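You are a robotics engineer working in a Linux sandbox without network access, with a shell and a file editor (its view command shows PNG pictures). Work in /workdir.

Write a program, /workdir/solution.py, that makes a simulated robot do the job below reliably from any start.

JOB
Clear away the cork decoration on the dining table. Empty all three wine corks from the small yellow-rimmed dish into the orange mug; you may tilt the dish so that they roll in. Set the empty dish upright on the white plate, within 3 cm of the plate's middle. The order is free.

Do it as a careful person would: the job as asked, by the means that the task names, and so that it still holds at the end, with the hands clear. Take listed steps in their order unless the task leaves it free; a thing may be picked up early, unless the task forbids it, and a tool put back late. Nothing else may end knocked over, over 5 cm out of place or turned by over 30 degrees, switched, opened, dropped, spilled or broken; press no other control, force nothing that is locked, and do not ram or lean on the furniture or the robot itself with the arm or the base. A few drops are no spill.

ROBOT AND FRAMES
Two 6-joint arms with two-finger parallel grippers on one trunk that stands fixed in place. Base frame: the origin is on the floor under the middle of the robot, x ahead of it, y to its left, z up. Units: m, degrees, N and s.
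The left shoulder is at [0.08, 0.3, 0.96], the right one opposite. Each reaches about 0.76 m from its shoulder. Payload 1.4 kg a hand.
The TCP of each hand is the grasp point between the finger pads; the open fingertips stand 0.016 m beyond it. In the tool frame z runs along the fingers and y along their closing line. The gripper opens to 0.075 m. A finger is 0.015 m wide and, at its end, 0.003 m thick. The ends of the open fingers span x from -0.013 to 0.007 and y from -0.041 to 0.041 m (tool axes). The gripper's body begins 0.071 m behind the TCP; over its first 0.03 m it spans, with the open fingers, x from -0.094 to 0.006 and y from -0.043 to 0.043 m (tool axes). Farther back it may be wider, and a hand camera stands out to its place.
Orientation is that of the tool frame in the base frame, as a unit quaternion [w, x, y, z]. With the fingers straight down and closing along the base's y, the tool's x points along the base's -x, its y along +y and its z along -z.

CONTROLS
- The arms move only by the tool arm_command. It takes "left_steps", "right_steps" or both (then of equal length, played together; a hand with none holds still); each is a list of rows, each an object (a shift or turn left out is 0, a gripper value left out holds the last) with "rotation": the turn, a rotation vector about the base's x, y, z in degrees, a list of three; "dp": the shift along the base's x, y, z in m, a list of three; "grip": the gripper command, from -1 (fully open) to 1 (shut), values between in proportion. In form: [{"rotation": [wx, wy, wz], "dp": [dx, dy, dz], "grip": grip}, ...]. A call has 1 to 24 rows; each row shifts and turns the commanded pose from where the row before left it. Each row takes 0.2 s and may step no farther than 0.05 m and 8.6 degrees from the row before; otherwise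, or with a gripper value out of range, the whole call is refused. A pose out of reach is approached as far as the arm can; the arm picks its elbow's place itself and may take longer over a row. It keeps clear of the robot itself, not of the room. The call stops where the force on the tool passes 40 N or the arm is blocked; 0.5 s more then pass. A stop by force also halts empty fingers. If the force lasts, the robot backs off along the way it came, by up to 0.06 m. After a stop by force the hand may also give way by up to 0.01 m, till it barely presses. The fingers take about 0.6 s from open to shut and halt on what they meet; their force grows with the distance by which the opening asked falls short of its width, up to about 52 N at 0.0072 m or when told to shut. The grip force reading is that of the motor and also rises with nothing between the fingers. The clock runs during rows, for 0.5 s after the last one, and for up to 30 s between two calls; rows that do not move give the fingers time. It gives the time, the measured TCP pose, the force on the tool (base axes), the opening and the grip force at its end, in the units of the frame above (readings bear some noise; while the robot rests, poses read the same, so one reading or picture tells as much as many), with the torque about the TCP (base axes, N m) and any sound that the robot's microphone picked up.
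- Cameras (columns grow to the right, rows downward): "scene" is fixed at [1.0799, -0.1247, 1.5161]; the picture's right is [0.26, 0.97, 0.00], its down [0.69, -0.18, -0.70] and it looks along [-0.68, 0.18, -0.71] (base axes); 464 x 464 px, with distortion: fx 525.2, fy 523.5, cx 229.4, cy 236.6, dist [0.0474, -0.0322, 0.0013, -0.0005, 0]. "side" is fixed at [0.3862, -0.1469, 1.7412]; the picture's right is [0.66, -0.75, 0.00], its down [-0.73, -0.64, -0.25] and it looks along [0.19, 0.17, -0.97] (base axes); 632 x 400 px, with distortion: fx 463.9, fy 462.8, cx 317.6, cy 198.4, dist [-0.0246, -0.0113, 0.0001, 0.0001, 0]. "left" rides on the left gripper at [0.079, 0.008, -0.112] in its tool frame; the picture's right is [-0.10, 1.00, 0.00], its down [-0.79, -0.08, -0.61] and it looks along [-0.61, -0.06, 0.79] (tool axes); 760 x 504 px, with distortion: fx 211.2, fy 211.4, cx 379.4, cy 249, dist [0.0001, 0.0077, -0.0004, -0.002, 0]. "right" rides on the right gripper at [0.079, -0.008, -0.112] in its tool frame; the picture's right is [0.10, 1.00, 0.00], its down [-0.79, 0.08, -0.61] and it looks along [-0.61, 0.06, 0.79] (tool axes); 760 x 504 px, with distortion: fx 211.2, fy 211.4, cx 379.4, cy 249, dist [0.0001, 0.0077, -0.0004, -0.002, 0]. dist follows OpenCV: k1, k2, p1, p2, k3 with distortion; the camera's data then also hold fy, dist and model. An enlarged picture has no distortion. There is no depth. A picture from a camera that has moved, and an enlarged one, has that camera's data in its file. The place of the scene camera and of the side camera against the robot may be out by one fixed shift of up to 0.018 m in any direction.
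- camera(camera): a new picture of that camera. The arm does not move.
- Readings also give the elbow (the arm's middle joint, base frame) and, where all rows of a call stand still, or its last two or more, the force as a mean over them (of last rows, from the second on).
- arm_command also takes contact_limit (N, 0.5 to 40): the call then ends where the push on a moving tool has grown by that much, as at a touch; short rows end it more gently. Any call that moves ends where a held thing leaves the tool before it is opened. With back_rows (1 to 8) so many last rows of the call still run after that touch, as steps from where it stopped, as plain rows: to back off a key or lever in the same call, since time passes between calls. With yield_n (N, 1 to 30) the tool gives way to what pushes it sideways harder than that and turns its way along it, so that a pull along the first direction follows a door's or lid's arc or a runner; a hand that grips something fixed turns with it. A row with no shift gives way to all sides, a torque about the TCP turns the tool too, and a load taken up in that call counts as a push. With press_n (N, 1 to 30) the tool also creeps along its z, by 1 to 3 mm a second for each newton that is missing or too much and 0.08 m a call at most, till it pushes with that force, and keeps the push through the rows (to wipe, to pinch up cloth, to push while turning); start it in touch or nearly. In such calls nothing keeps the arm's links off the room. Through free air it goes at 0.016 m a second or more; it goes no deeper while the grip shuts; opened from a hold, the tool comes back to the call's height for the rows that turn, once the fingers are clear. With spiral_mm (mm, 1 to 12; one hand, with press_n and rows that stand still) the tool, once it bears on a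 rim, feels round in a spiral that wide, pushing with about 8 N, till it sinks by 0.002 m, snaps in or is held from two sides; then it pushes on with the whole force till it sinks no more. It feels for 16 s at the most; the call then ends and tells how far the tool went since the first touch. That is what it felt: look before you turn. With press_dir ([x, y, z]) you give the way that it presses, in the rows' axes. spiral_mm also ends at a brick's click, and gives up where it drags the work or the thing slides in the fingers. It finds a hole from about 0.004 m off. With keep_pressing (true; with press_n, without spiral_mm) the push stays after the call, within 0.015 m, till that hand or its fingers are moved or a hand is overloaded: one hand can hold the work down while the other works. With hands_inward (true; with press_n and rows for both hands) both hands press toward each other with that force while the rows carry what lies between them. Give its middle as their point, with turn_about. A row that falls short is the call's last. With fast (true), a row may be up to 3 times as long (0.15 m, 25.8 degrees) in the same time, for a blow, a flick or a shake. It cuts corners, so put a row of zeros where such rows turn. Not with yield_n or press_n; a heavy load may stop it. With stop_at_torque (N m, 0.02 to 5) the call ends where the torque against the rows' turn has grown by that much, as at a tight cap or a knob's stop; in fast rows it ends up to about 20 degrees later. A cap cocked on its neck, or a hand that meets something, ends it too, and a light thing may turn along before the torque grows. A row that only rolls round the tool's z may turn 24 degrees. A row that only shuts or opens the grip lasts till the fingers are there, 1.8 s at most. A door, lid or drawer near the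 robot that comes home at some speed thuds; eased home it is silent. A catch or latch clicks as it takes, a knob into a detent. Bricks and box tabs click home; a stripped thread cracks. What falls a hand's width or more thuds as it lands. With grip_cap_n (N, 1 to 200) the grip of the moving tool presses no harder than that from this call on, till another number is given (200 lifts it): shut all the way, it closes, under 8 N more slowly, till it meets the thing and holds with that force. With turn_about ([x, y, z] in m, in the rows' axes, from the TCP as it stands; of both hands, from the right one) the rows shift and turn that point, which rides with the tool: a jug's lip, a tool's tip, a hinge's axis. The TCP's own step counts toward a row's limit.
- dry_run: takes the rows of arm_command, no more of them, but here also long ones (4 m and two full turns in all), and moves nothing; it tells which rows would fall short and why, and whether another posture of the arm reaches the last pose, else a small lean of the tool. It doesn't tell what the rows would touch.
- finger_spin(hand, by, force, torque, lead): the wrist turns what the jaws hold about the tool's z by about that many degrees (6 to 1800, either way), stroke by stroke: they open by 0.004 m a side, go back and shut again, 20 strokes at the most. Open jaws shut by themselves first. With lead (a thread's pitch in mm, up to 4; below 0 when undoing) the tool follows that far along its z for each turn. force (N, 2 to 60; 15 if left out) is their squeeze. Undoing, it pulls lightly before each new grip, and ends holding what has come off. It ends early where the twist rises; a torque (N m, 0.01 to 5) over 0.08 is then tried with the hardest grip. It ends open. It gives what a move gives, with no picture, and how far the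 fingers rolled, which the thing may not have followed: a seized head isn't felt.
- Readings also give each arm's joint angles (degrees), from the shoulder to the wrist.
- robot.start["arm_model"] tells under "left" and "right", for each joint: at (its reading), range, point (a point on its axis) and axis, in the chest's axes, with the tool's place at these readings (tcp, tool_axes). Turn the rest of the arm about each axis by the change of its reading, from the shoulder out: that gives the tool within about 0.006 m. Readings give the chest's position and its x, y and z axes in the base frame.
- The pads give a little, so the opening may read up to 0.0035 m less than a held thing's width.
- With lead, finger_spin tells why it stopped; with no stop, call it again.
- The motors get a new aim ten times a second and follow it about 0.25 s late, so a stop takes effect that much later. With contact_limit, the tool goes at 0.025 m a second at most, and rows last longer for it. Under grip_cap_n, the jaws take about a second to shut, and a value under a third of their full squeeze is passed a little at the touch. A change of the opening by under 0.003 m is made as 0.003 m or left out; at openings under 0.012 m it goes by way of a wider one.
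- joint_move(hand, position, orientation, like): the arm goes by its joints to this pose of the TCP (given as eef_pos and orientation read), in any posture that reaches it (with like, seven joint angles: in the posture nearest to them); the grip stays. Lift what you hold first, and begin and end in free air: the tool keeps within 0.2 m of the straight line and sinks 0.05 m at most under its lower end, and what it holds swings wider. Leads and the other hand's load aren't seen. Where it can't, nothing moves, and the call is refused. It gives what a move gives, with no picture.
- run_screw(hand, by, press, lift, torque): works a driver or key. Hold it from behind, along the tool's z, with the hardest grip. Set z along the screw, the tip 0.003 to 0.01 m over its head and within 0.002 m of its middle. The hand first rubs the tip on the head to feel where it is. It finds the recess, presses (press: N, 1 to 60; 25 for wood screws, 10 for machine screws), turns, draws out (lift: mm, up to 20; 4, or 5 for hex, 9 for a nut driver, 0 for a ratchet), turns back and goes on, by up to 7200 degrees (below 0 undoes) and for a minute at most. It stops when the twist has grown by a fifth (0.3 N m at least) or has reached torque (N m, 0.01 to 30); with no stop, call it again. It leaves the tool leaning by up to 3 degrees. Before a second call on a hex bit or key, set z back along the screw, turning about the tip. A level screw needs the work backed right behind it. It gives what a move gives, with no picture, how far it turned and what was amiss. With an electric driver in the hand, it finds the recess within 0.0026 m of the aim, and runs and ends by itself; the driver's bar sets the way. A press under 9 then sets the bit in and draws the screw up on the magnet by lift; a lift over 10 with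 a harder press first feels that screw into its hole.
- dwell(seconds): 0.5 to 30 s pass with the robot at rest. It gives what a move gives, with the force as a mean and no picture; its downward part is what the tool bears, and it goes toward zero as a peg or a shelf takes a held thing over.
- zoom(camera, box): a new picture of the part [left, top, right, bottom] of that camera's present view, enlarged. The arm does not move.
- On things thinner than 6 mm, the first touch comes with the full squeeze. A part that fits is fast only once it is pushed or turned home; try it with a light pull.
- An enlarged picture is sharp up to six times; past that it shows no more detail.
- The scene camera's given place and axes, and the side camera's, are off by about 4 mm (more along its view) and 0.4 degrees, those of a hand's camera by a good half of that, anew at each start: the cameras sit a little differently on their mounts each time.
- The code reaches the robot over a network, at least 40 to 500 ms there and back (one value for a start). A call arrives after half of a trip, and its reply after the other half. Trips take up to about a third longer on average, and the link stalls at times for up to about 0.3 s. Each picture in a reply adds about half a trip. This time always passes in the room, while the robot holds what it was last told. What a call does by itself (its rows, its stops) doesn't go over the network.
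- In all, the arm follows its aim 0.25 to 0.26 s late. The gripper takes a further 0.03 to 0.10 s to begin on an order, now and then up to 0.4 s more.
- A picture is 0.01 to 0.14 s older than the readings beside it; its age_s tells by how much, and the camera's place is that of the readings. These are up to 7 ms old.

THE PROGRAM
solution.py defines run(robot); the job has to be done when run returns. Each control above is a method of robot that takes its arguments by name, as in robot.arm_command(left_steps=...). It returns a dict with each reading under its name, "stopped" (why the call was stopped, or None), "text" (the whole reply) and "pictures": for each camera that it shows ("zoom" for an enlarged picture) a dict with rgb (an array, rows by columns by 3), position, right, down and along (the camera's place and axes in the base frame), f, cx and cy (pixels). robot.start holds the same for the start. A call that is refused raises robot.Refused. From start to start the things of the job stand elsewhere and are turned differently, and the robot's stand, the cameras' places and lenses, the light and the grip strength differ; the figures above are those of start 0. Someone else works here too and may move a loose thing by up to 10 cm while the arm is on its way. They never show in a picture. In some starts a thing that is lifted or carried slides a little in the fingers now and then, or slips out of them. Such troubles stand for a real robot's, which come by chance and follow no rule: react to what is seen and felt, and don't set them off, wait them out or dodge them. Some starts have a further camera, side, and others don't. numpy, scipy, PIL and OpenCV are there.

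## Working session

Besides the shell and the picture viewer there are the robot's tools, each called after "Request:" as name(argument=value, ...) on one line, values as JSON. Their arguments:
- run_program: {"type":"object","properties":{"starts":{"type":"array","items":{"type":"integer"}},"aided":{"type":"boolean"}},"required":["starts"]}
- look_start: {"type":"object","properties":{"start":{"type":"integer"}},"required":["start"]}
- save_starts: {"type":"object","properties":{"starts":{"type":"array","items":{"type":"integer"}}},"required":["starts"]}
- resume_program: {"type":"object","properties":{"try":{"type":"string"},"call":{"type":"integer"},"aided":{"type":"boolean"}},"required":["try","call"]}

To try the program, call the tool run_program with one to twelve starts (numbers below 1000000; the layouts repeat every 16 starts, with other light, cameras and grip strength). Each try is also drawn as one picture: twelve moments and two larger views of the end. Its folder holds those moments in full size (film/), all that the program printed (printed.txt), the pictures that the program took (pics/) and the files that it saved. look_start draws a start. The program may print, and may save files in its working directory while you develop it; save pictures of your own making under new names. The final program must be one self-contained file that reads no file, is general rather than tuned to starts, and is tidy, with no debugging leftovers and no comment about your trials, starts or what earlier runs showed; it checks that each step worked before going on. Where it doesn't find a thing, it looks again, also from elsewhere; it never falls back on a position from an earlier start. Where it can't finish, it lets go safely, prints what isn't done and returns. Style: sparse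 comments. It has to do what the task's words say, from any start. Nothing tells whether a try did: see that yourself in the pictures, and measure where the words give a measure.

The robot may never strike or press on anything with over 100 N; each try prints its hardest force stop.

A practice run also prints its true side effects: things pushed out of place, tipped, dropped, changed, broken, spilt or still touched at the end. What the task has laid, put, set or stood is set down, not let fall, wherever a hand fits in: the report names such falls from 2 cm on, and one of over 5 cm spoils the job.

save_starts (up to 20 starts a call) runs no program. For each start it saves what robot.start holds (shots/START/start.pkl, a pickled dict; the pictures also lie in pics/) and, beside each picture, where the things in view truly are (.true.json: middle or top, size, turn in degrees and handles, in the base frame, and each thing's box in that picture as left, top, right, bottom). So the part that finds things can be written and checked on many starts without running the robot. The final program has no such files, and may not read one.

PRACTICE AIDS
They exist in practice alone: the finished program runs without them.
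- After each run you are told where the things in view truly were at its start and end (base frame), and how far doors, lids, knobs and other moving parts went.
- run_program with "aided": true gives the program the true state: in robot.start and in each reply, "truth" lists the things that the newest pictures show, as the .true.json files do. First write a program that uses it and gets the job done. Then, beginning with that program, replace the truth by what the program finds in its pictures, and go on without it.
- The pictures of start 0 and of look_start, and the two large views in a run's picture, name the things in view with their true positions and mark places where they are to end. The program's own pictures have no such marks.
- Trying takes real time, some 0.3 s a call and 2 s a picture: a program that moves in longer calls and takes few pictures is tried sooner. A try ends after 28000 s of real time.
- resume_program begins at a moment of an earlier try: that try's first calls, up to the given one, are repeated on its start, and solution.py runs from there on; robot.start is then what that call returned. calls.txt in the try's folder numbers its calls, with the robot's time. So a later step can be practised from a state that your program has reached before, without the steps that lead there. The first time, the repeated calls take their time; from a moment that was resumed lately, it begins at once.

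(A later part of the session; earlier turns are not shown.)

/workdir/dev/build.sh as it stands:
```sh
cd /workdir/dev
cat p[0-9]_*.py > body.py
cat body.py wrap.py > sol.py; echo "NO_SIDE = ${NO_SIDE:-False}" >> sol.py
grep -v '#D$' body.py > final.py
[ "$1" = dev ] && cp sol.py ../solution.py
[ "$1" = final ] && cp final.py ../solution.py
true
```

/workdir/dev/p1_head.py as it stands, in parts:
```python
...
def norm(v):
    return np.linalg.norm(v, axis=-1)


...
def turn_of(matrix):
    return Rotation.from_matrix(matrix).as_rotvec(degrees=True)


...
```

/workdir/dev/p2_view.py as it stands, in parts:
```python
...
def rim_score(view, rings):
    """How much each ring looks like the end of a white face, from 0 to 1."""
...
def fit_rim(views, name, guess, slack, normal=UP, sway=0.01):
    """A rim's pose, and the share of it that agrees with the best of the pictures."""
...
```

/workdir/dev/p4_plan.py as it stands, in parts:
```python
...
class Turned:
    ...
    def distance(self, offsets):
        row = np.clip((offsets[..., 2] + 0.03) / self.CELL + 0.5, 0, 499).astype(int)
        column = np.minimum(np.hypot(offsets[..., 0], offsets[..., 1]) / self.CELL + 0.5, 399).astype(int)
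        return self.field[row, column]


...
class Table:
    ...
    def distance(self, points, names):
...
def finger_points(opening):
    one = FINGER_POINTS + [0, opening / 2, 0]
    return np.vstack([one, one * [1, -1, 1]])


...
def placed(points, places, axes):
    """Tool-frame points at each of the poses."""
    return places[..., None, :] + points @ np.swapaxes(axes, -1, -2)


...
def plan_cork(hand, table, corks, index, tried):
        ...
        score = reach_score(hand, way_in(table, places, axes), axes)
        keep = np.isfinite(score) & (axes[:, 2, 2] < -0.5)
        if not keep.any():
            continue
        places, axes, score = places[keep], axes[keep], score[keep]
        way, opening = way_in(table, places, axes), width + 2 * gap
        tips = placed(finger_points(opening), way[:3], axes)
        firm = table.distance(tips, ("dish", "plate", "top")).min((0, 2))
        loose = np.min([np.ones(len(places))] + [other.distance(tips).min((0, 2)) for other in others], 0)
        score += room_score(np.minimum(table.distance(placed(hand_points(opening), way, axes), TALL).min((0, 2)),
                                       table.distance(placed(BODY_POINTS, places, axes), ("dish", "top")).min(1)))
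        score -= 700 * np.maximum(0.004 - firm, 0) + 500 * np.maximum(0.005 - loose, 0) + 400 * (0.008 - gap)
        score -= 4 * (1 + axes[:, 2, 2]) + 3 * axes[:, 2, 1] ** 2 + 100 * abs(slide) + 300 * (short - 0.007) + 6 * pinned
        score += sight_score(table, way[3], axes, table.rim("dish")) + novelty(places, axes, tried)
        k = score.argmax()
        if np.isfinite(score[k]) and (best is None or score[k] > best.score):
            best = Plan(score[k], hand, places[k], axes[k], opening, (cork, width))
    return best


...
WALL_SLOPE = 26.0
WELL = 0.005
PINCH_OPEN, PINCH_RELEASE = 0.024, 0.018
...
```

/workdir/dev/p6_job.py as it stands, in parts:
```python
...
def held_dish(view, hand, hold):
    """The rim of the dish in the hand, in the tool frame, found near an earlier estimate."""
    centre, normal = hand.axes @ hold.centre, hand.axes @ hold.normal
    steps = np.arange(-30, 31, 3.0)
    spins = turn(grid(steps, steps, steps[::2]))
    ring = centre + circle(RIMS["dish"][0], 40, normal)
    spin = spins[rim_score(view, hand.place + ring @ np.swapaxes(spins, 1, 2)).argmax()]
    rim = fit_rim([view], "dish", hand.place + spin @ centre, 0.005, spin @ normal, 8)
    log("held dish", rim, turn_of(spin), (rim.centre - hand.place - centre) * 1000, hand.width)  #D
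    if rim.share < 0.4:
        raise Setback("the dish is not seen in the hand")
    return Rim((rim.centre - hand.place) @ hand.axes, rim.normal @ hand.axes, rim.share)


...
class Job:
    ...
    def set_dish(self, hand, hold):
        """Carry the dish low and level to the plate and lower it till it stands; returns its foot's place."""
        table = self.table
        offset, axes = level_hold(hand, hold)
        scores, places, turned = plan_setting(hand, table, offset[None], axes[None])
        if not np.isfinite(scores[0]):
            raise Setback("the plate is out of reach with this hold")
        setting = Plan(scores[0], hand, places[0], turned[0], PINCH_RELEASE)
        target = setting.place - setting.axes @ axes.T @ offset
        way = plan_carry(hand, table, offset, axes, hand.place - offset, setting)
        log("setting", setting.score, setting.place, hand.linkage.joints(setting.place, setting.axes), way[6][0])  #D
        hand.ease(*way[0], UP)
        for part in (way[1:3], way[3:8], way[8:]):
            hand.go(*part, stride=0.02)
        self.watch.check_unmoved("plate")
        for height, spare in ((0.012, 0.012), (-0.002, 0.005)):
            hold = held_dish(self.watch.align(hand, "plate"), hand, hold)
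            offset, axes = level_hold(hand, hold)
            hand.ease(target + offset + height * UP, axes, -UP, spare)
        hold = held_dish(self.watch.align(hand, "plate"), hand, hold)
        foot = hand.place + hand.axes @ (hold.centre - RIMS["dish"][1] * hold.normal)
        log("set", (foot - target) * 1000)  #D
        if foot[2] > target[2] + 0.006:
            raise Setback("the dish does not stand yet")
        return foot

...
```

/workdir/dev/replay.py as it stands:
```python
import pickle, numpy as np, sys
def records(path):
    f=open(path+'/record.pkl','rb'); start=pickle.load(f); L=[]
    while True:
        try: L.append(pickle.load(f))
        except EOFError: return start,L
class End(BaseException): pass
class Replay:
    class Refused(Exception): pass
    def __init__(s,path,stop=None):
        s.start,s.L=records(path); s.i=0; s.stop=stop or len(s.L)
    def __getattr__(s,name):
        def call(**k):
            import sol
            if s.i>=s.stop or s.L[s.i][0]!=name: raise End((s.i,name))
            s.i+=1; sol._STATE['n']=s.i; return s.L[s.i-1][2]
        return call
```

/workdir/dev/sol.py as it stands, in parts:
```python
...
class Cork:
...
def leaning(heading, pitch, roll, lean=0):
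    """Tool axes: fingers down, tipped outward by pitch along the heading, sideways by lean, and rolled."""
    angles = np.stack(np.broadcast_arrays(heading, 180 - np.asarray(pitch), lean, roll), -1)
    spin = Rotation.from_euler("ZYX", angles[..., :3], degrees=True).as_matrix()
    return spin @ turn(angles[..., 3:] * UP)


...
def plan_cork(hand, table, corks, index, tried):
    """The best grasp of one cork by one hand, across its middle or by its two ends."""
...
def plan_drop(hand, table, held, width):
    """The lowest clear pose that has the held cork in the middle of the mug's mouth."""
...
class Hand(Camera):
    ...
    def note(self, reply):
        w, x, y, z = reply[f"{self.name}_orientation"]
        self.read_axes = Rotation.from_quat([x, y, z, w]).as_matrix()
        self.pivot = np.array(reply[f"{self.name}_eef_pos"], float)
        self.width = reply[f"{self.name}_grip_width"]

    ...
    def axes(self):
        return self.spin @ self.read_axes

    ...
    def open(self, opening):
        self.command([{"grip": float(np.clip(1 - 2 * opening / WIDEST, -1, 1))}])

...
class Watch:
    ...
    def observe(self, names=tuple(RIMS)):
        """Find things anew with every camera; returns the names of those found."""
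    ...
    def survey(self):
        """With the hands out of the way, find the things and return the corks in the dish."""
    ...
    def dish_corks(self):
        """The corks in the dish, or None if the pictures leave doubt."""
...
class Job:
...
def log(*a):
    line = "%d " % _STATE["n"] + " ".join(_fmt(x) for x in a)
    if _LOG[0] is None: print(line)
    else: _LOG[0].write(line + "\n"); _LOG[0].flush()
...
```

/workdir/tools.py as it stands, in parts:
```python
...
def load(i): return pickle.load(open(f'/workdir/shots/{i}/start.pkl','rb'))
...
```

```bash
cd /workdir; cat tools.py; ls shots; python3 - <<'E'
import json,glob
for s in list(range(16))+list(range(100,120)):
    names=set()
    for f in glob.glob(f'shots/{s}/**/*.true.json',recursive=True):
        d=json.load(open(f))
        items = d if isinstance(d,list) else d.get('things',d)
        for t in items: names.add(t['name'] if isinstance(t,dict) else t)
    print(s, sorted(names))
E
```

```text
import pickle,json,glob,numpy as np
from PIL import Image
def load(i): return pickle.load(open(f'/workdir/shots/{i}/start.pkl','rb'))
def truth(i):
    T={}
    for f in sorted(glob.glob(f'/workdir/shots/{i}/pics/*.true.json')):
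        for t in json.load(open(f))['things']:
            T[(t['name'],tuple(t['centre']))]=t
    return list(T.values())
def tget(i,name):
    r=[t for t in truth(i) if t['name']==name]
    return r[0] if r else None
def sheet(ims,cols,path,cell=None):
    ims=[Image.fromarray(x) if isinstance(x,np.ndarray) else x for x in ims]
    if cell:
        ims=[x.resize((int(x.width*min(cell[0]/x.width,cell[1]/x.height)),int(x.height*min(cell[0]/x.width,cell[1]/x.height))),Image.LANCZOS) for x in ims]
    w=max(x.width for x in ims);h=max(x.height for x in ims)
    rows=(len(ims)+cols-1)//cols
    S=Image.new('RGB',(w*cols,h*rows))
    for k,x in enumerate(ims): S.paste(x,((k%cols)*w,(k//cols)*h))
    S.save(path)
0
1
10
100
101
102
103
104
105
106
107
108
109
11
110
111
112
113
114
115
116
117
118
119
12
13
14
15
2
3
4
5
6
7
8
9
0 ['dinner plate', 'fork', 'mug', 'side plate', 'small dish', 'spoon', 'tumbler', 'wine cork']
1 ['mug', 'side plate', 'small dish', 'spoon', 'tumbler', 'wine cork']
2 ['mug', 'side plate', 'small dish', 'spoon', 'tumbler', 'wine cork']
3 ['mug', 'side plate', 'small dish', 'spoon', 'tumbler', 'wine cork']
4 ['dinner plate', 'mug', 'side plate', 'small dish', 'spoon', 'tumbler', 'wine cork']
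5 ['mug', 'side plate', 'small dish', 'spoon', 'tumbler', 'wine cork']
6 ['dinner plate', 'mug', 'side plate', 'small dish', 'spoon', 'tumbler', 'wine cork']
7 ['mug', 'side plate', 'small dish', 'spoon', 'tumbler', 'wine cork']
8 ['mug', 'side plate', 'small dish', 'spoon', 'tumbler', 'wine cork']
9 ['mug', 'side plate', 'small dish', 'spoon', 'tumbler', 'wine cork']
10 ['mug', 'side plate', 'small dish', 'spoon', 'tumbler', 'wine cork']
11 ['mug', 'side plate', 'small dish', 'spoon', 'tumbler', 'wine cork']
12 ['mug', 'side plate', 'small dish', 'spoon', 'tumbler', 'wine cork']
13 ['mug', 'side plate', 'small dish', 'spoon', 'tumbler', 'wine cork']
14 ['mug', 'side plate', 'small dish', 'spoon', 'tumbler', 'wine cork']
15 ['mug', 'side plate', 'small dish', 'spoon', 'tumbler', 'wine cork']
100 ['mug', 'side plate', 'small dish', 'spoon', 'tumbler', 'wine cork']
101 ['mug', 'side plate', 'small dish', 'spoon', 'tumbler', 'wine cork']
102 ['dinner plate', 'mug', 'side plate', 'small dish', 'spoon', 'tumbler', 'wine cork']
103 ['mug', 'side plate', 'small dish', 'spoon', 'tumbler', 'wine cork']
104 ['mug', 'side plate', 'small dish', 'spoon', 'tumbler', 'wine cork']
105 ['mug', 'side plate', 'small dish', 'spoon', 'tumbler', 'wine cork']
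106 ['mug', 'side plate', 'small dish', 'spoon', 'tumbler', 'wine cork']
107 ['mug', 'side plate', 'small dish', 'spoon', 'tumbler', 'wine cork']
108 ['mug', 'side plate', 'small dish', 'spoon', 'tumbler', 'wine cork']
109 ['mug', 'side plate', 'small dish', 'spoon', 'tumbler', 'wine cork']
110 ['mug', 'side plate', 'small dish', 'spoon', 'tumbler', 'wine cork']
111 ['mug', 'side plate', 'small dish', 'spoon', 'tumbler', 'wine cork']
112 ['mug', 'side plate', 'small dish', 'spoon', 'tumbler', 'wine cork']
113 ['mug', 'side plate', 'small dish', 'spoon', 'tumbler', 'wine cork']
114 ['mug', 'side plate', 'small dish', 'spoon', 'tumbler', 'wine cork']
115 ['mug', 'side plate', 'small dish', 'spoon', 'tumbler', 'wine cork']
116 ['mug', 'side plate', 'small dish', 'spoon', 'tumbler', 'wine cork']
117 ['dinner plate', 'mug', 'side plate', 'small dish', 'spoon', 'tumbler', 'wine cork']
118 ['mug', 'side plate', 'small dish', 'spoon', 'tumbler', 'wine cork']
119 ['mug', 'side plate', 'small dish', 'spoon', 'tumbler', 'wine cork']
```

```bash
cd /workdir; cat dev/pic.py; sed -n 86,118p runs/009_start19/calls.txt; for s in 18 24 26 28 29 5; do echo == $s; grep -E "corks|plan |shut|DONE" runs/009_start$s/log.txt | cut -c1-200; done
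```

```text
import sys; sys.path.insert(0,'..')
from replay import *; from tools import sheet
st,L=records('../runs/'+sys.argv[1]); ims=[]
for n in sys.argv[2:]:
    p=list(L[int(n)-1][2]['pictures'].values())[0]; ims.append(np.uint8(p['rgb']))
sheet(ims,2 if len(ims)<5 else 3,'../pics/a.png',(600,400) if len(ims)<5 else (456,304))
86 86.2 s arm_command
87 87.3 s arm_command
88 88.3 s arm_command
89 89.3 s arm_command
90 90.3 s arm_command
91 91.3 s arm_command
92 93.5 s arm_command
93 94.3 s arm_command
94 97.0 s arm_command
95 98.2 s arm_command
96 101.0 s arm_command
97 101.1 s camera
98 101.3 s camera
99 101.5 s camera
100 103.0 s arm_command
101 104.2 s arm_command
102 105.4 s arm_command
103 106.6 s arm_command
104 107.6 s arm_command
105 108.6 s arm_command
106 108.7 s camera
107 110.8 s arm_command
108 112.2 s arm_command
109 113.5 s arm_command
110 114.5 s arm_command
111 115.3 s arm_command
112 115.4 s camera
113 115.5 s camera
114 115.7 s camera
115 116.7 s arm_command
116 117.7 s arm_command
117 118.9 s arm_command
118 119.9 s arm_command
== 18
15 corks 4 0.0056 (([0.4799 0.0758 0.7673] [-0.6797 0.7330 0.0284]) ([0.4817 0.0448 0.7825] [-0.5809 0.5951 0.5554]) ([0.4590 0.0656 0.7640] [-0.6820 0.7306 0.0333]))
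15 plan right -1.21 [0.4787 0.0458 0.7888] 0.0390 [42.3 56.0 53.4 56.8 23.2 100.7]
39 corks 4 0.0047 (([0.4799 0.0758 0.7674] [-0.6855 0.7256 0.0598]) ([0.4817 0.0450 0.7825] [-0.5776 0.5933 0.5607]) ([0.4589 0.0656 0.7640] [-0.6803 0.7318 0.0410]))
39 plan right -1.36 [0.4792 0.0453 0.7890] 0.0390 [39.6 55.4 54.2 55.5 15.1 97.0]
58 shut 0.0219
95 corks 4 0.0070 (([0.4774 0.0728 0.7651] [-0.6247 0.7792 0.0521]) ([0.4554 0.0638 0.7643] [-0.6097 0.7926 0.0107]))
95 plan right -5.3 [0.4529 0.0619 0.7705] 0.0560 [42.8 55.0 59.9 38.2 1.8 4.9]
117 shut 0.0420
152 corks 4 0.0000 ()
152 plan dish left -1.47 [0.4208 0.0877 0.7733] [-28.8 29.7 111.3 11.0 -10.5 -81.0]
171 shut 0.0045
223 corks 4 0.0000 ()
223 DONE 2
== 24
15 corks 4 0.0056 (([0.4486 0.1120 0.7745] [-0.6850 0.7281 0.0254]) ([0.4276 0.1013 0.7714] [-0.6872 0.7264 0.0072]) ([0.4506 0.0809 0.7895] [-0.5780 0.6018 0.5510]))
15 plan right -1.8 [0.4488 0.0792 0.7961] 0.0390 [49.2 54.8 55.4 49.9 1.7 -72.2]
35 shut 0.0221
72 corks 4 0.0069 (([0.4246 0.0989 0.7711] [-0.7558 0.6540 0.0320]) ([0.4446 0.1118 0.7727] [-0.7678 0.6385 0.0532]))
72 plan right -5.5 [0.4228 0.0965 0.7775] 0.0560 [46.8 56.4 55.1 43.2 -2.6 -1.31]
94 shut 0.0420
130 corks 4 0.0000 ()
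130 plan dish left -1.47 [0.3801 0.0892 0.7801] [-42.0 26.4 114.9 10.3 -9.2 45.6]
149 shut 0.0055
198 corks 4 0.0000 ()
198 DONE 2
== 26
14 corks 4 0.0053 (([0.5015 0.0365 0.7713] [-0.6922 0.7214 0.0202]) ([0.5246 0.0159 0.7897] [-0.5930 0.5904 0.5474]) ([0.5225 0.0471 0.7749] [-0.7063 0.7057 0.0561]))
14 plan right -1.45 [0.5226 0.0145 0.7963] 0.0390 [39.2 57.2 51.3 51.6 1.7 -82.7]
34 shut 0.0221
69 corks 4 0.0035 (([0.5214 0.0499 0.7757] [-0.7717 0.6348 0.0391]) ([0.5001 0.0392 0.7711] [-0.7575 0.6518 0.0362]))
69 plan right -6.0 [0.4980 0.0364 0.7771] 0.0560 [35.8 56.8 55.6 38.7 -8.4 -10.7]
91 shut 0.0435
125 corks 4 0.0000 ()
125 plan dish left -1.47 [0.4541 0.0403 0.7805] [-37.7 37.6 94.7 18.0 1.29 64.3]
145 shut 0.0064
200 corks 4 0.0000 ()
200 DONE 2
== 28
14 corks 4 0.0046 (([0.4960 0.0516 0.7963] [-0.5849 0.5931 0.5533]) ([0.4942 0.0828 0.7813] [-0.6864 0.7257 0.0468]) ([0.4731 0.0725 0.7780] [-0.6839 0.7289 0.0327]))
14 plan right -1.8 [0.4942 0.0501 0.8029] 0.0390 [43.8 57.0 49.8 53.3 1.7 -77.7]
34 shut 0.0220
70 corks 4 0.0073 (([0.4734 0.0746 0.7782] [-0.7793 0.6255 0.0388]) ([0.4943 0.0868 0.7831] [-0.7886 0.6147 0.0164]))
70 plan right -5.8 [0.4715 0.0718 0.7843] 0.0560 [40.7 57.5 52.3 42.1 -7.0 -8.3]
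92 shut 0.0418
128 corks 4 0.0000 ()
128 plan dish left -1.5 [0.4385 0.0354 0.7870] [-44.4 47.6 72.2 43.5 -25.0 7.3]
147 shut 0.0057
229 corks 4 0.0000 ()
229 DONE 2
== 29
14 corks 4 0.0062 (([0.4932 0.0320 0.7910] [-0.5845 0.5844 0.5629]) ([0.4911 0.0632 0.7760] [-0.6947 0.7187 0.0276]) ([0.4701 0.0529 0.7728] [-0.6915 0.7221 0.0197]))
14 plan right -1.42 [0.4913 0.0306 0.7976] 0.0390 [42.6 53.7 57.6 48.8 1.7 -78.9]
35 shut 0.0222
72 corks 4 0.0080 (([0.4676 0.0530 0.7729] [-0.7942 0.6076 0.0107]) ([0.4891 0.0649 0.7759] [-0.8006 0.5991 -0.0105]))
72 plan right -5.9 [0.4658 0.0505 0.7793] 0.0560 [39.9 56.1 55.2 43.7 -6.0 -11.2]
96 shut 0.0417
135 corks 4 0.0000 ()
135 plan dish left -1.47 [0.4289 0.0466 0.7818] [-41.7 35.7 97.6 18.0 -8.2 47.5]
156 shut 0.0042
207 corks 4 0.0000 ()
207 DONE 2
== 5
15 corks 3 0.0055 (([0.4728 0.1351 0.7746] [-0.6915 0.7160 0.0960]) ([0.4962 0.1142 0.7929] [-0.6005 0.5784 0.5522]) ([0.4939 0.1456 0.7783] [-0.6887 0.7213 0.0745]))
15 plan left -1.22 [0.4924 0.1168 0.7983] 0.0390 [-23.5 32.3 102.1 5.6 7.2 35.3]
33 shut 0.0218
67 corks 3 0.0076 (([0.4928 0.1447 0.7775] [-0.6916 0.7174 0.0835]) ([0.4706 0.1351 0.7747] [-0.6811 0.7269 0.0880]))
67 plan left -8.7 [0.4697 0.1331 0.7845] 0.0560 [-21.8 51.3 60.9 67.4 -12.6 -64.4]
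89 shut 0.0422
125 corks 3 0.0000 ()
125 plan dish left -1.47 [0.4383 0.1586 0.7837] [-16.9 25.9 114.6 10.2 -5.6 -71.9]
144 shut 0.0048
189 corks 4 0.0000 ()
189 DONE 2
```

```bash
cd /workdir/dev; ls ../runs/009_start19/; python3 pic.py 009_start19 99 106 114 98
```

```text
calls.txt
film
film.png
log.txt
pics
printed.txt
record.pkl
solution.py
```

View /workdir/pics/a.png

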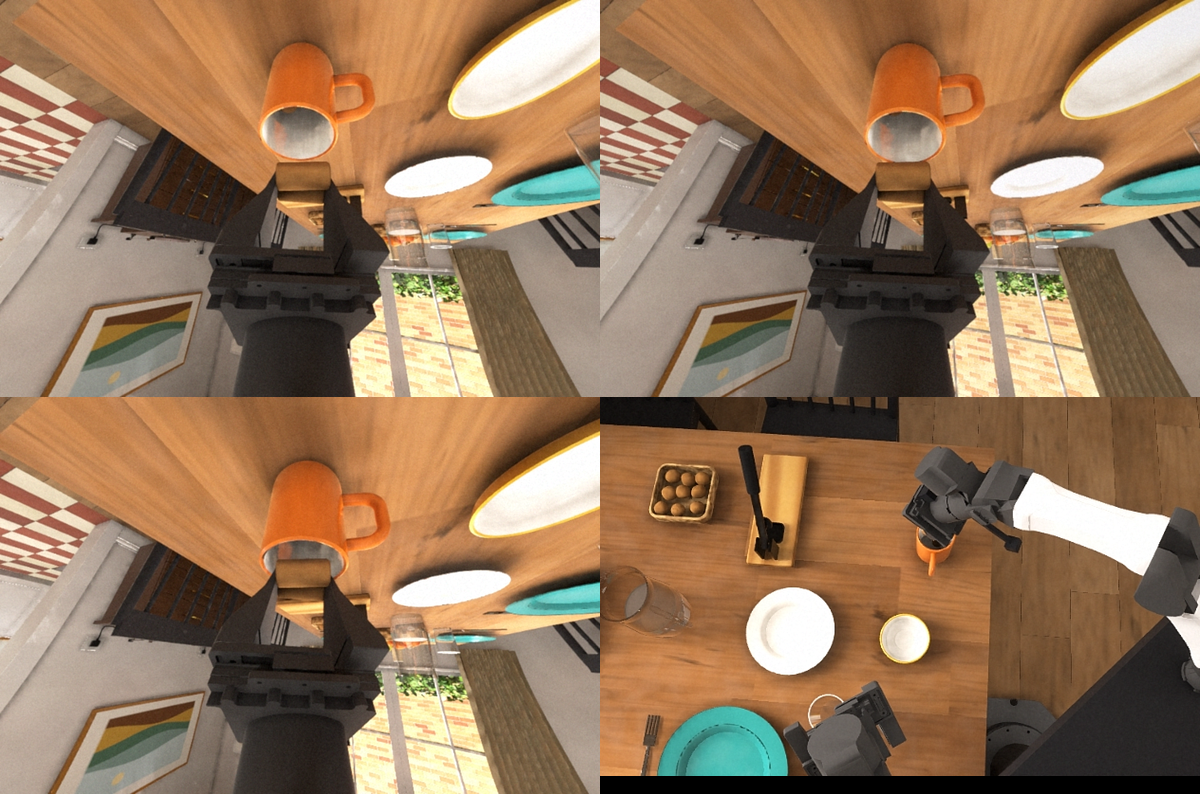

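```bash
cd /workdir; sed -n '/^14[7-9] shut/,$p' runs/009_start28/log.txt | grep -vE "register|locate|dish view" | cut -c1-200 | head -70
```

```text
147 shut 0.0057
149   go left [0.4374 0.0355 0.7868] off [-0.9000 0.5000 -6.4] [0.0913 0.2036 0.0307]
150   go left [0.4354 0.0375 0.7880] off [-2.9 2.5 -5.4] [0.6557 0.8576 -0.0167]
151   go left [0.4373 0.0360 0.7900] off [-1.00 1.00 -4.0] [0.2746 0.6493 0.0351]
152   go left [0.4383 0.0347 0.7944] off [0.0000 -0.3000 -0.7300] [-0.0095 0.2481 0.0065]
153   go left [0.4387 0.0334 0.7967] off [0.4000 -1.6 -0.8500] [-0.2689 -0.0280 0.0378]
154   go left [0.4398 0.0334 0.8022] off [1.5 -1.6 2.5] [-0.5739 -0.4059 0.0539]
155 held dish Rim([0.4752 0.0650 0.8028] [-0.0283 -0.0371 0.9989] 0.8750) [0.0000 0.0000 0.0000] [0.8696 0.1820 -0.6249] 0.0057
155 setting -2.2 [0.5522 0.1521 0.7944] [-24.0 53.4 58.9 46.3 -17.8 19.4] [0.4959 0.0927 0.8244]
156   go left [0.4380 0.0357 0.8107] off [-1.8 2.3 -1.48] [0.9105 -0.1823 0.0724]
157   go left [0.4394 0.0346 0.8155] off [-0.4000 1.20 -1.35] [0.3347 0.3217 0.1430]
158   go left [0.4406 0.0324 0.8207] off [0.8000 -1.0000 1.21] [-0.3483 0.2801 -0.2879]
159   go left [0.4409 0.0319 0.8240] off [1.10 -1.50 0.3000] [-0.5507 -0.1417 -0.2355]
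160   go left [0.4563 0.0543 0.8249] off [-2.2 1.15 0.5322] [0.2462 0.2078 0.1397]
161   go left [0.5059 0.1019 0.8345] off [0.6335 -0.6780 10.1] [-0.3388 -0.9796 0.2955]
162   go left [0.5536 0.1502 0.8245] off [1.45 -1.9 0.1322] [-0.0867 -0.0680 -0.0446]
165 held dish Rim([0.5863 0.1841 0.8293] [-0.0139 0.0010 0.9999] 0.8750) [0.0000 0.0000 0.0000] [-0.2400 0.6270 0.2800] 0.0057
166   go left [0.5534 0.1511 0.8222] off [1.13 -0.5044 2.8] [-0.4583 -0.4021 0.1119]
167   go left [0.5514 0.1528 0.8140] off [-0.8683 1.20 -0.9595] [0.1679 0.4290 -0.2519]
168   go left [0.5535 0.1509 0.8110] off [1.23 -0.7044 0.5505] [-0.1701 -0.1986 -0.2924]
169   go left [0.5530 0.1516 0.8094] off [0.7317 -0.0044 1.40] [-0.1947 -0.0981 -0.0317]
170   go left [0.5508 0.1521 0.8034] off [-1.47 0.4956 -3.0] [0.1849 0.5211 -0.1333]
171 held dish Rim([0.5826 0.1895 0.8016] [0.0071 -0.0035 1.0000] 0.8333) [0.0000 0.0000 0.0000] [0.3911 -0.9303 -0.3903] 0.0057
172   go left [0.5526 0.1526 0.7994] off [0.7821 -0.0092 0.8131] [-0.0360 -0.1450 0.1404]
173   go left [0.5518 0.1530 0.7976] off [-0.0179 0.3908 1.27] [-0.0360 -0.1450 0.1404]
174   go left [0.5514 0.1530 0.7957] off [-0.4179 0.3908 1.10] [0.0414 0.0652 0.1681]
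175   go left [0.5519 0.1528 0.7955] off [0.0821 0.1908 2.8] [0.1065 -0.0778 0.1781]
176   go left [0.5527 0.1525 0.7950] off [0.8821 -0.1092 2.4] [0.2346 -0.2164 -0.0586]
177 held dish Rim([0.5813 0.1880 0.7994] [-0.0508 0.0481 0.9975] 0.5694) [0.0000 -6.0 0.0000] [-3.0 -0.8118 5.3] 0.0057
177 set [-0.4566 -1.39 6.7]
177 SETBACK the dish does not stand yet
182 observe (mug plate glass) 1
183 held dish Rim([0.5837 0.1882 0.7980] [-0.0607 0.0391 0.9974] 0.5833) [0.0000 -6.0 0.0000] [-1.46 -0.8129 3.8] 0.0057
183 setting -2.6 [0.5533 0.1532 0.7909] [-24.0 57.4 51.7 53.1 -18.4 19.9] [0.5536 0.1532 0.8209]
184   go left [0.5542 0.1525 0.7991] off [0.2000 -0.7000 -7.9] [-0.3852 -0.0163 -0.3353]
185   go left [0.5506 0.1540 0.8020] off [-3.4 0.8000 -6.9] [0.2157 1.10 -0.0545]
186   go left [0.5524 0.1542 0.8057] off [-1.6 1.00 -4.8] [0.2043 0.7142 -0.0126]
187   go left [0.5524 0.1541 0.8065] off [-1.6 0.9000 -6.0] [0.2438 0.8197 0.0023]
188   go left [0.5559 0.1531 0.8156] off [1.9 -0.1000 2.6] [-0.1587 -0.5445 0.1202]
189   go left [0.5553 0.1531 0.8222] off [1.41 -0.0960 1.32] [-0.1802 -0.6353 0.0003]
190   go left [0.5524 0.1528 0.8226] off [-1.23 -0.3861 1.7] [0.2358 0.0917 -0.0855]
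191   go left [0.5526 0.1530 0.8226] off [-0.7629 -0.1761 1.7] [0.3398 0.0529 -0.0655]
194 held dish Rim([0.5830 0.1892 0.8188] [0.0521 -0.0429 0.9977] 0.8750) [0.0000 3.0 0.0000] [0.9895 0.9969 -4.1] 0.0057
195   go left [0.5517 0.1513 0.8120] off [-0.6200 -0.9115 -2.5] [0.2595 0.3244 -0.1394]
196   go left [0.5520 0.1530 0.8097] off [-0.3200 0.7885 0.7000] [-0.0831 -0.0765 0.1331]
197   go left [0.5524 0.1525 0.8094] off [0.0800 0.2885 2.7] [-0.2438 -0.2716 0.0441]
198   go left [0.5521 0.1523 0.8097] off [-0.2200 0.0885 3.0] [-0.0798 -0.1906 -0.0227]
199   go left [0.5523 0.1520 0.8097] off [-0.0200 -0.2115 3.0] [-0.2438 -0.2716 0.0441]
200   go left [0.5545 0.1509 0.8091] off [2.2 -1.31 2.4] [-0.0798 -0.1906 -0.0227]
201   go left [0.5535 0.1515 0.8064] off [1.18 -0.7115 -0.3191] [-0.2438 -0.2716 0.0441]
202 held dish Rim([0.5848 0.1854 0.8058] [0.0061 -0.0034 1.0000] 0.8750) [0.0000 0.0000 0.0000] [0.3091 -0.0022 0.2153] 0.0057
203   go left [0.5506 0.1521 0.7972] off [-1.36 -0.1240 -3.7] [0.2590 0.2056 0.0097]
204   go left [0.5520 0.1525 0.7970] off [0.0386 0.2760 2.8] [0.1992 0.0871 0.1007]
205   go left [0.5537 0.1515 0.7974] off [1.7 -0.7240 3.4] [-0.2226 -0.3769 0.0894]
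206   go left [0.5535 0.1522 0.7955] off [1.5 -0.0240 1.10] [-0.2226 -0.3769 0.0894]
207   go left [0.5538 0.1525 0.7952] off [1.8 0.2760 2.7] [-0.0338 -0.5795 0.0851]
208   go left [0.5537 0.1523 0.7951] off [1.7 0.0760 2.6] [-0.0338 -0.5795 0.0851]
209 held dish Rim([0.5819 0.1868 0.7986] [-0.0524 0.0437 0.9977] 0.5556) [0.0000 -6.0 0.0000] [-2.9 -1.27 4.3] 0.0057
209 set [0.2010 -2.5 5.9]
211   go left [0.5465 0.1534 0.7927] off [-2.0 3.0 -12.8] [0.4776 0.8438 -0.1765]
212   go left [0.5455 0.1524 0.8011] off [-2.9 2.0 -4.6] [0.6756 1.29 -0.3292]
213   go left [0.5480 0.1496 0.8113] off [1.6 -0.1770 1.7] [-0.1198 -0.3842 0.4376]
214   go left [0.5448 0.1493 0.8163] off [0.4884 0.1264 2.7] [-0.1979 -0.4473 0.1527]
215   go left [0.5417 0.1485 0.8158] off [-0.5300 -0.0626 -1.8] [0.0174 0.2747 -0.2052]
216   go left [0.5420 0.1485 0.8169] off [-0.2300 -0.0626 -0.7133] [0.0606 0.1186 -0.0905]
217   go left [0.5247 0.1396 0.8602] off [2.9 -3.0 3.0] [-0.4581 -0.5363 -0.4419]
218   go left [0.5215 0.1412 0.9111] off [-3.2 1.6 -4.6] [0.4776 0.8101 0.2357]
219   go left [0.3939 0.2385 1.08] off [3.9 -1.21 10.1] [0.4834 -1.21 0.7576]
225 observe (dish mug plate glass) 1
229 dish on plate [0.0018 -0.0002 0.0070] [0.0031 0.0027 1.0000]
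```

```bash
cd /workdir; grep -E " set \[|dish on plate" runs/009_*/log.txt | cut -c1-200
```

```text
runs/009_start17/log.txt:230 set [8.4 4.6 3.6]
runs/009_start17/log.txt:250 dish on plate [0.0085 0.0047 0.0071] [0.0023 -0.0038 1.0000]
runs/009_start18/log.txt:203 set [3.9 0.0168 2.7]
runs/009_start18/log.txt:223 dish on plate [-0.0015 0.0025 0.0070] [0.0083 0.0000 1.0000]
runs/009_start19/log.txt:179 set [2.7 0.8662 2.1]
runs/009_start19/log.txt:198 dish on plate [0.0017 0.0015 0.0076] [-0.0066 0.0025 1.0000]
runs/009_start20/log.txt:234 set [4.0 0.1627 3.4]
runs/009_start20/log.txt:254 dish on plate [0.0033 0.0012 0.0073] [0.0023 -0.0019 1.0000]
runs/009_start24/log.txt:179 set [4.0 1.42 1.46]
runs/009_start24/log.txt:198 dish on plate [0.0039 0.0014 0.0072] [-0.0016 0.0025 1.0000]
runs/009_start25/log.txt:275 set [2.8 -0.5453 0.7092]
runs/009_start25/log.txt:296 dish on plate [-0.0004 0.0011 0.0073] [0.0043 -0.0029 1.0000]
runs/009_start26/log.txt:181 set [1.11 0.7473 1.8]
runs/009_start26/log.txt:200 dish on plate [-0.0002 0.0009 0.0076] [0.0034 0.0028 1.0000]
runs/009_start28/log.txt:177 set [-0.4566 -1.39 6.7]
runs/009_start28/log.txt:209 set [0.2010 -2.5 5.9]
runs/009_start28/log.txt:229 dish on plate [0.0018 -0.0002 0.0070] [0.0031 0.0027 1.0000]
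runs/009_start29/log.txt:186 set [2.1 -0.5319 1.49]
runs/009_start29/log.txt:207 dish on plate [0.0028 -0.0003 0.0069] [0.0071 -0.0003 1.0000]
runs/009_start5/log.txt:170 set [-0.5515 0.7724 2.9]
runs/009_start5/log.txt:189 dish on plate [0.0022 0.0007 0.0075] [0.0043 0.0038 1.0000]
runs/009_start6/log.txt:216 set [3.3 -0.1143 7.7]
runs/009_start6/log.txt:243 set [1.09 0.1161 3.2]
runs/009_start6/log.txt:262 dish on plate [0.0012 0.0001 0.0073] [0.0042 0.0017 1.0000]
runs/009_start7/log.txt:226 set [3.1 1.27 1.33]
runs/009_start7/log.txt:246 dish on plate [0.0018 0.0015 0.0076] [0.0045 0.0001 1.0000]
```

```bash
cd /workdir/dev; python3 - <<'E'
import re
p=open('p4_plan.py').read()
p=p.replace("""        loose = np.min([np.ones(len(places))] + [other.distance(tips).min((0, 2)) for other in others], 0)
""","""        jaws = placed(finger_points(width), places, axes)
        loose, caught = np.ones((2, len(places)))
        for other in others:
            loose = np.minimum(loose, other.distance(tips).min((0, 2)))
            caught = np.minimum(caught, other.distance(jaws).min(1))
""")
p=p.replace("""+ 500 * np.maximum(0.005 - loose, 0) + 400 * (0.008 - gap)
""","""+ 500 * np.maximum(0.005 - loose, 0) + 400 * (0.008 - gap)
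        score -= 2500 * np.clip(0.0035 - caught, 0, 0.003)
""")
p=p.replace("WELL = 0.005","WELL = 0.007")
open('p4_plan.py','w').write(p)
p=open('p6_job.py').read()
p=p.replace("""    spin = spins[rim_score(view, hand.place + ring @ np.swapaxes(spins, 1, 2)).argmax()]
    rim = fit_rim([view], "dish", hand.place + spin @ centre, 0.005, spin @ normal, 8)
    log("held dish", rim, turn_of(spin),""","""    likeliest = spins[rim_score(view, hand.place + ring @ np.swapaxes(spins, 1, 2)).argmax()]
    rim = max((fit_rim([view], "dish", hand.place + spin @ centre, 0.005, spin @ normal, 8)
               for spin in (np.eye(3), likeliest)), key=lambda fit: fit.share)
    log("held dish", rim, turn_of(likeliest),""")
p=p.replace("((0.012, 0.012), (-0.002, 0.005))","((0.01, 0.012), (-0.004, 0.005))")
p=p.replace("foot[2] > target[2] + 0.006","foot[2] > target[2] + 0.005")
open('p6_job.py','w').write(p)
E
sh build.sh; cat t_plan.py; cat replay.py
```

```text
from cal2 import *
import sys; sys.path.insert(0,'..')
from tools import *
class H:
    def __init__(s,st,side): s.side=side; s.linkage=Linkage(st['arm_model'][side],np.array(st['chest position'])); s.margin=s.linkage.margin
    def joints(s): return np.zeros(6)
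def table_of(tr):
    t=Table(); T={q['name']:q for q in tr}
    for k,c in rims(tr).items(): t.foot[k]=c-RIMS[k][1]*UP
    t.foot['glass']=np.array(T['tumbler']['centre'])-0.05*UP
    a=np.radians(T['mug']['yaw']); t.handles=np.array([[np.cos(a),np.sin(a),0]]); return t
def show(p,t):
    if p is None: return 'None'
    j=p.hand.linkage.joints(p.place,p.axes)
    return '%s s%.1f open%.0f tilt%.0f ytilt%.0f bend%.0f roll%.0f z%.0f'%(p.hand.side[0],p.score,p.opening*1000,np.degrees(np.arccos(-p.axes[2,2])),np.degrees(np.arcsin(p.axes[2,1])),j[2],j[5],(p.place[2]-t.height)*1000)
if __name__=='__main__':
  st=load(0); h=H(st,'left'); p,R=pose(st,'left'); j=h.linkage.joints(p,R); print(j,h.linkage.limits.T,h.linkage.pose(j)[0]-p,h.linkage.wrist)
  L=pickle.load(open('../runs/003_start0/hand.pkl','rb'))
  for i in (18,22):
    p,R=pose(L[i][2],'left'); j=h.linkage.joints(p,R); print(j.round(1),L[i][2]['left_joint angles'],abs(h.linkage.pose(j)[1]-R).max())
  for i in range(16):
    st=load(i); tr=truth(i); t=table_of(tr); hands=[H(st,s) for s in ('right','left')]
    cs=sorted([q for q in tr if q['name']=='wine cork'],key=lambda q:-q['centre'][2])
    corks=[Cork(np.array(q['centre']),ax) for q,ax in zip(cs,(np.array([.596,-.576,-.559]),np.array([.682,-.731,0]),np.array([.682,-.731,0])))]
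    t0=time.time(); print(i)
    for n in range(3):
        P=[max([p for k in range(len(corks)) for p in [plan_cork(h,t,corks,k,[])] if p],key=lambda p:p.score,default=None) for h in hands]
        b=P[0]; c=b.aim[0]; held=Cork((c.centre-b.place)@b.axes,c.axis@b.axes)
        print('  ',[show(p,t) for p in P],'drop',show(plan_drop(b.hand,t,held,b.aim[1]),t))
        corks=[q for q in corks if q is not c]
    print('   dish',[show(plan_dish(h,t,[]),t) for h in hands],'%.1fs'%(time.time()-t0))
import pickle, numpy as np, sys
def records(path):
    f=open(path+'/record.pkl','rb'); start=pickle.load(f); L=[]
    while True:
        try: L.append(pickle.load(f))
        except EOFError: return start,L
class End(BaseException): pass
class Replay:
    class Refused(Exception): pass
    def __init__(s,path,stop=None):
        s.start,s.L=records(path); s.i=0; s.stop=stop or len(s.L)
    def __getattr__(s,name):
        def call(**k):
            import sol
            if s.i>=s.stop or s.L[s.i][0]!=name: raise End((s.i,name))
            s.i+=1; sol._STATE['n']=s.i; return s.L[s.i-1][2]
        return call
```

```bash
cd /workdir/dev; cat > t_second.py <<'E'
import sys; from replay import *; import sol; from sol import *
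sol.log=lambda *a: None
for run,stop in [a.split(':') for a in sys.argv[1:]]:
    r=Replay('../runs/'+run,int(stop)); job=Job(r); got=[]
    # feed only the first survey for registration, then the survey that ends at `stop`
    job.watch.survey()
    i=int(stop)
    while r.L[i-1][0]!='arm_command': i-=1
    for h in job.hands: h.note(r.L[i-1][2])
    r.i=i; job.watch.observe(); corks=job.watch.dish_corks()
    print(run,len(corks))
    for hand,index in product(job.hands,range(len(corks))):
        p=plan_cork(hand,job.table,corks,index,[])
        if p:
            cork,width=p.aim; held=Cork((cork.centre-p.place)@p.axes,cork.axis@p.axes); d=plan_drop(hand,job.table,held,width)
            o=corks[1-index]
            print('  ',hand.name,index,'%.1f'%p.score,'drop',d and round(d.score,1),'open %.3f'%p.opening,'other in tool',((o.centre-p.place)@p.axes*1000).round(),'tilt %.0f'%np.degrees(np.arccos(-p.axes[2,2])))
E
python3 t_second.py 009_start19:70 009_start24:72 009_start26:69 009_start28:70 009_start29:72 009_start5:67 009_start18:95
```

```text
009_start19 2
   right 0 -10.2 drop -2.9 open 0.056 other in tool [22.  8. -1.] tilt 32
   right 1 -5.9 drop -2.9 open 0.056 other in tool [-22.  -8.  13.] tilt 27
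   left 0 -17.9 drop -6.6 open 0.056 other in tool [-22.  -8.   1.] tilt 29
   left 1 -6.4 drop -6.6 open 0.056 other in tool [23.  8. 11.] tilt 23
009_start24 2
   right 0 -5.5 drop -2.6 open 0.056 other in tool [-21.  -7.  15.] tilt 25
   right 1 -12.2 drop -2.6 open 0.056 other in tool [21.  7. -1.] tilt 26
   left 0 -5.2 drop -3.8 open 0.056 other in tool [22.  7. 12.] tilt 16
   left 1 -6.8 drop -3.8 open 0.056 other in tool [23.  7.  6.] tilt 7
009_start26 2
   right 0 -12.0 drop -2.8 open 0.056 other in tool [21. 10.  0.] tilt 31
   right 1 -6.1 drop -2.2 open 0.056 other in tool [-22.  -9.  17.] tilt 30
   left 0 -19.0 drop -8.1 open 0.039 other in tool [ 19. -20.   5.] tilt 33
   left 1 -19.8 drop -7.7 open 0.039 other in tool [-11.  22.   6.] tilt 26
009_start28 2
   right 0 -10.9 drop -2.8 open 0.056 other in tool [21.  9. -2.] tilt 34
   right 1 -5.8 drop -2.8 open 0.056 other in tool [-22.  -8.  13.] tilt 29
   left 0 -18.8 drop -4.1 open 0.039 other in tool [ 20. -20.  10.] tilt 33
   left 1 -19.0 drop -3.9 open 0.039 other in tool [-9. 23.  5.] tilt 15
009_start29 2
   right 0 -6.0 drop -2.8 open 0.056 other in tool [-21. -10.  16.] tilt 30
   right 1 -12.1 drop -2.8 open 0.056 other in tool [21. 10. -1.] tilt 29
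   left 0 -7.1 drop -7.0 open 0.056 other in tool [23. 10. 10.] tilt 14
   left 1 -17.7 drop -7.0 open 0.056 other in tool [-22. -10.   4.] tilt 14
009_start5 2
   right 0 -20.7 drop 1.7 open 0.039 other in tool [-8. 21. -2.] tilt 30
   right 1 -21.3 drop 1.7 open 0.039 other in tool [  8. -22.  14.] tilt 25
   left 0 -9.1 drop -2.5 open 0.056 other in tool [23.  8.  5.] tilt 14
   left 1 -9.1 drop -1.9 open 0.056 other in tool [-23.  -8.  11.] tilt 13Traceback (most recent call last):
  File "/workdir/dev/t_second.py", line 10, in <module>
    r.i=i; job.watch.observe(); corks=job.watch.dish_corks()
           ~~~~~~~~~~~~~~~~~^^
  File "/workdir/dev/sol.py", line 1117, in observe
    found += [name for name in names if name not in found and self.locate(camera, view, name)]
                                                              ~~~~~~~~~~~^^^^^^^^^^^^^^^^^^^^
  File "/workdir/dev/sol.py", line 1099, in locate
    rim = fit_rim([camera.closeup(view, centre, RIMS[name][0])], name, centre, 0.005)
                   ~~~~~~~~~~~~~~^^^^^^^^^^^^^^^^^^^^^^^^^^^^^
  File "/workdir/dev/sol.py", line 917, in closeup
    return self.corrected(self.robot.zoom(camera=self.name, box=box)["pictures"]["zoom"])
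                          ~~~~~~~~~~~~~~~^^^^^^^^^^^^^^^^^^^^^^^^^^^
  File "/workdir/dev/replay.py", line 15, in call
    if s.i>=s.stop or s.L[s.i][0]!=name: raise End((s.i,name))
                                         ^^^^^^^^^^^^^^^^^^^^^
replay.End: (88, 'zoom')
```

```bash
cd /workdir/dev; cat > t_dbl.py <<'E'
import re,glob,sys; from replay import *; from sol import *
import pickle
for d in sorted(glob.glob('../runs/0*_start*/log.txt')):
    L=open(d).read().split('\n'); last=None; pend=None
    num=lambda s:[float(x) for x in re.findall(r'-?\d+\.?\d*',s)]
    for l in L:
        w=l.split(' ')
        if len(w)>1 and w[1]=='corks':
            c=np.array(num(l[l.index('('):])).reshape(-1,2,3)
            if pend is not None: print(d[8:-8],pend,'-> left',len(c)); pend=None
            last=c
        if len(w)>2 and w[1]=='plan' and w[2]!='dish' and len(last)==2:
            v=num(l[l.index('['):]); place=np.array(v[:3]); j=np.array(v[4:]); ax=leaning(j[0],180-j[1:4].sum(),j[5],j[4])
            rel=(last[:,0]-place)@ax*1000; o=np.argsort(norm(rel)); pend='%s open %.3f own %s other %s'%(w[2],v[3],rel[o[0]].round(),rel[o[1]].round())
E
python3 t_dbl.py
```

```text
006_start0 right open 0.056 own [-0. -0.  7.] other [-21.  -6.  16.] -> left 1
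008_start0 right open 0.056 own [-0. -0.  7.] other [-21.  -7.  15.] -> left 0
008_start11 right open 0.056 own [-0.  0.  7.] other [-22.  -8.  13.] -> left 0
008_start14 right open 0.056 own [-0.  0.  7.] other [-22.  -9.  13.] -> left 0
008_start6 right open 0.056 own [-0.  0. 10.] other [-21.   7.  21.] -> left 1
009_start17 right open 0.056 own [-0. -0.  7.] other [-20.  -7.  17.] -> left 1
009_start18 right open 0.056 own [ 0. -0.  7.] other [-21.  -6.  17.] -> left 0
009_start19 right open 0.056 own [ 0. -0.  7.] other [-22.  -8.  13.] -> left 0
009_start20 left open 0.056 own [-0.  0.  7.] other [-23.  -2.   7.] -> left 1
009_start24 right open 0.056 own [0. 0. 7.] other [-21.  -7.  15.] -> left 0
009_start25 right open 0.056 own [ 0. -0.  7.] other [-21.  -7.  15.] -> left 1
009_start26 right open 0.056 own [-0.  0.  7.] other [-22.  -9.  14.] -> left 0
009_start28 right open 0.056 own [-0.  0.  7.] other [-22.  -8.  13.] -> left 0
009_start29 right open 0.056 own [-0.  0.  7.] other [-22. -10.  14.] -> left 0
009_start5 left open 0.056 own [-0. -0. 10.] other [-23.  -8.  11.] -> left 0
009_start6 right open 0.056 own [-0.  0.  7.] other [-20.  -7.  17.] -> left 1
009_start7 left open 0.039 own [-0.  0.  7.] other [  8. -23.   6.] -> left 1
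```

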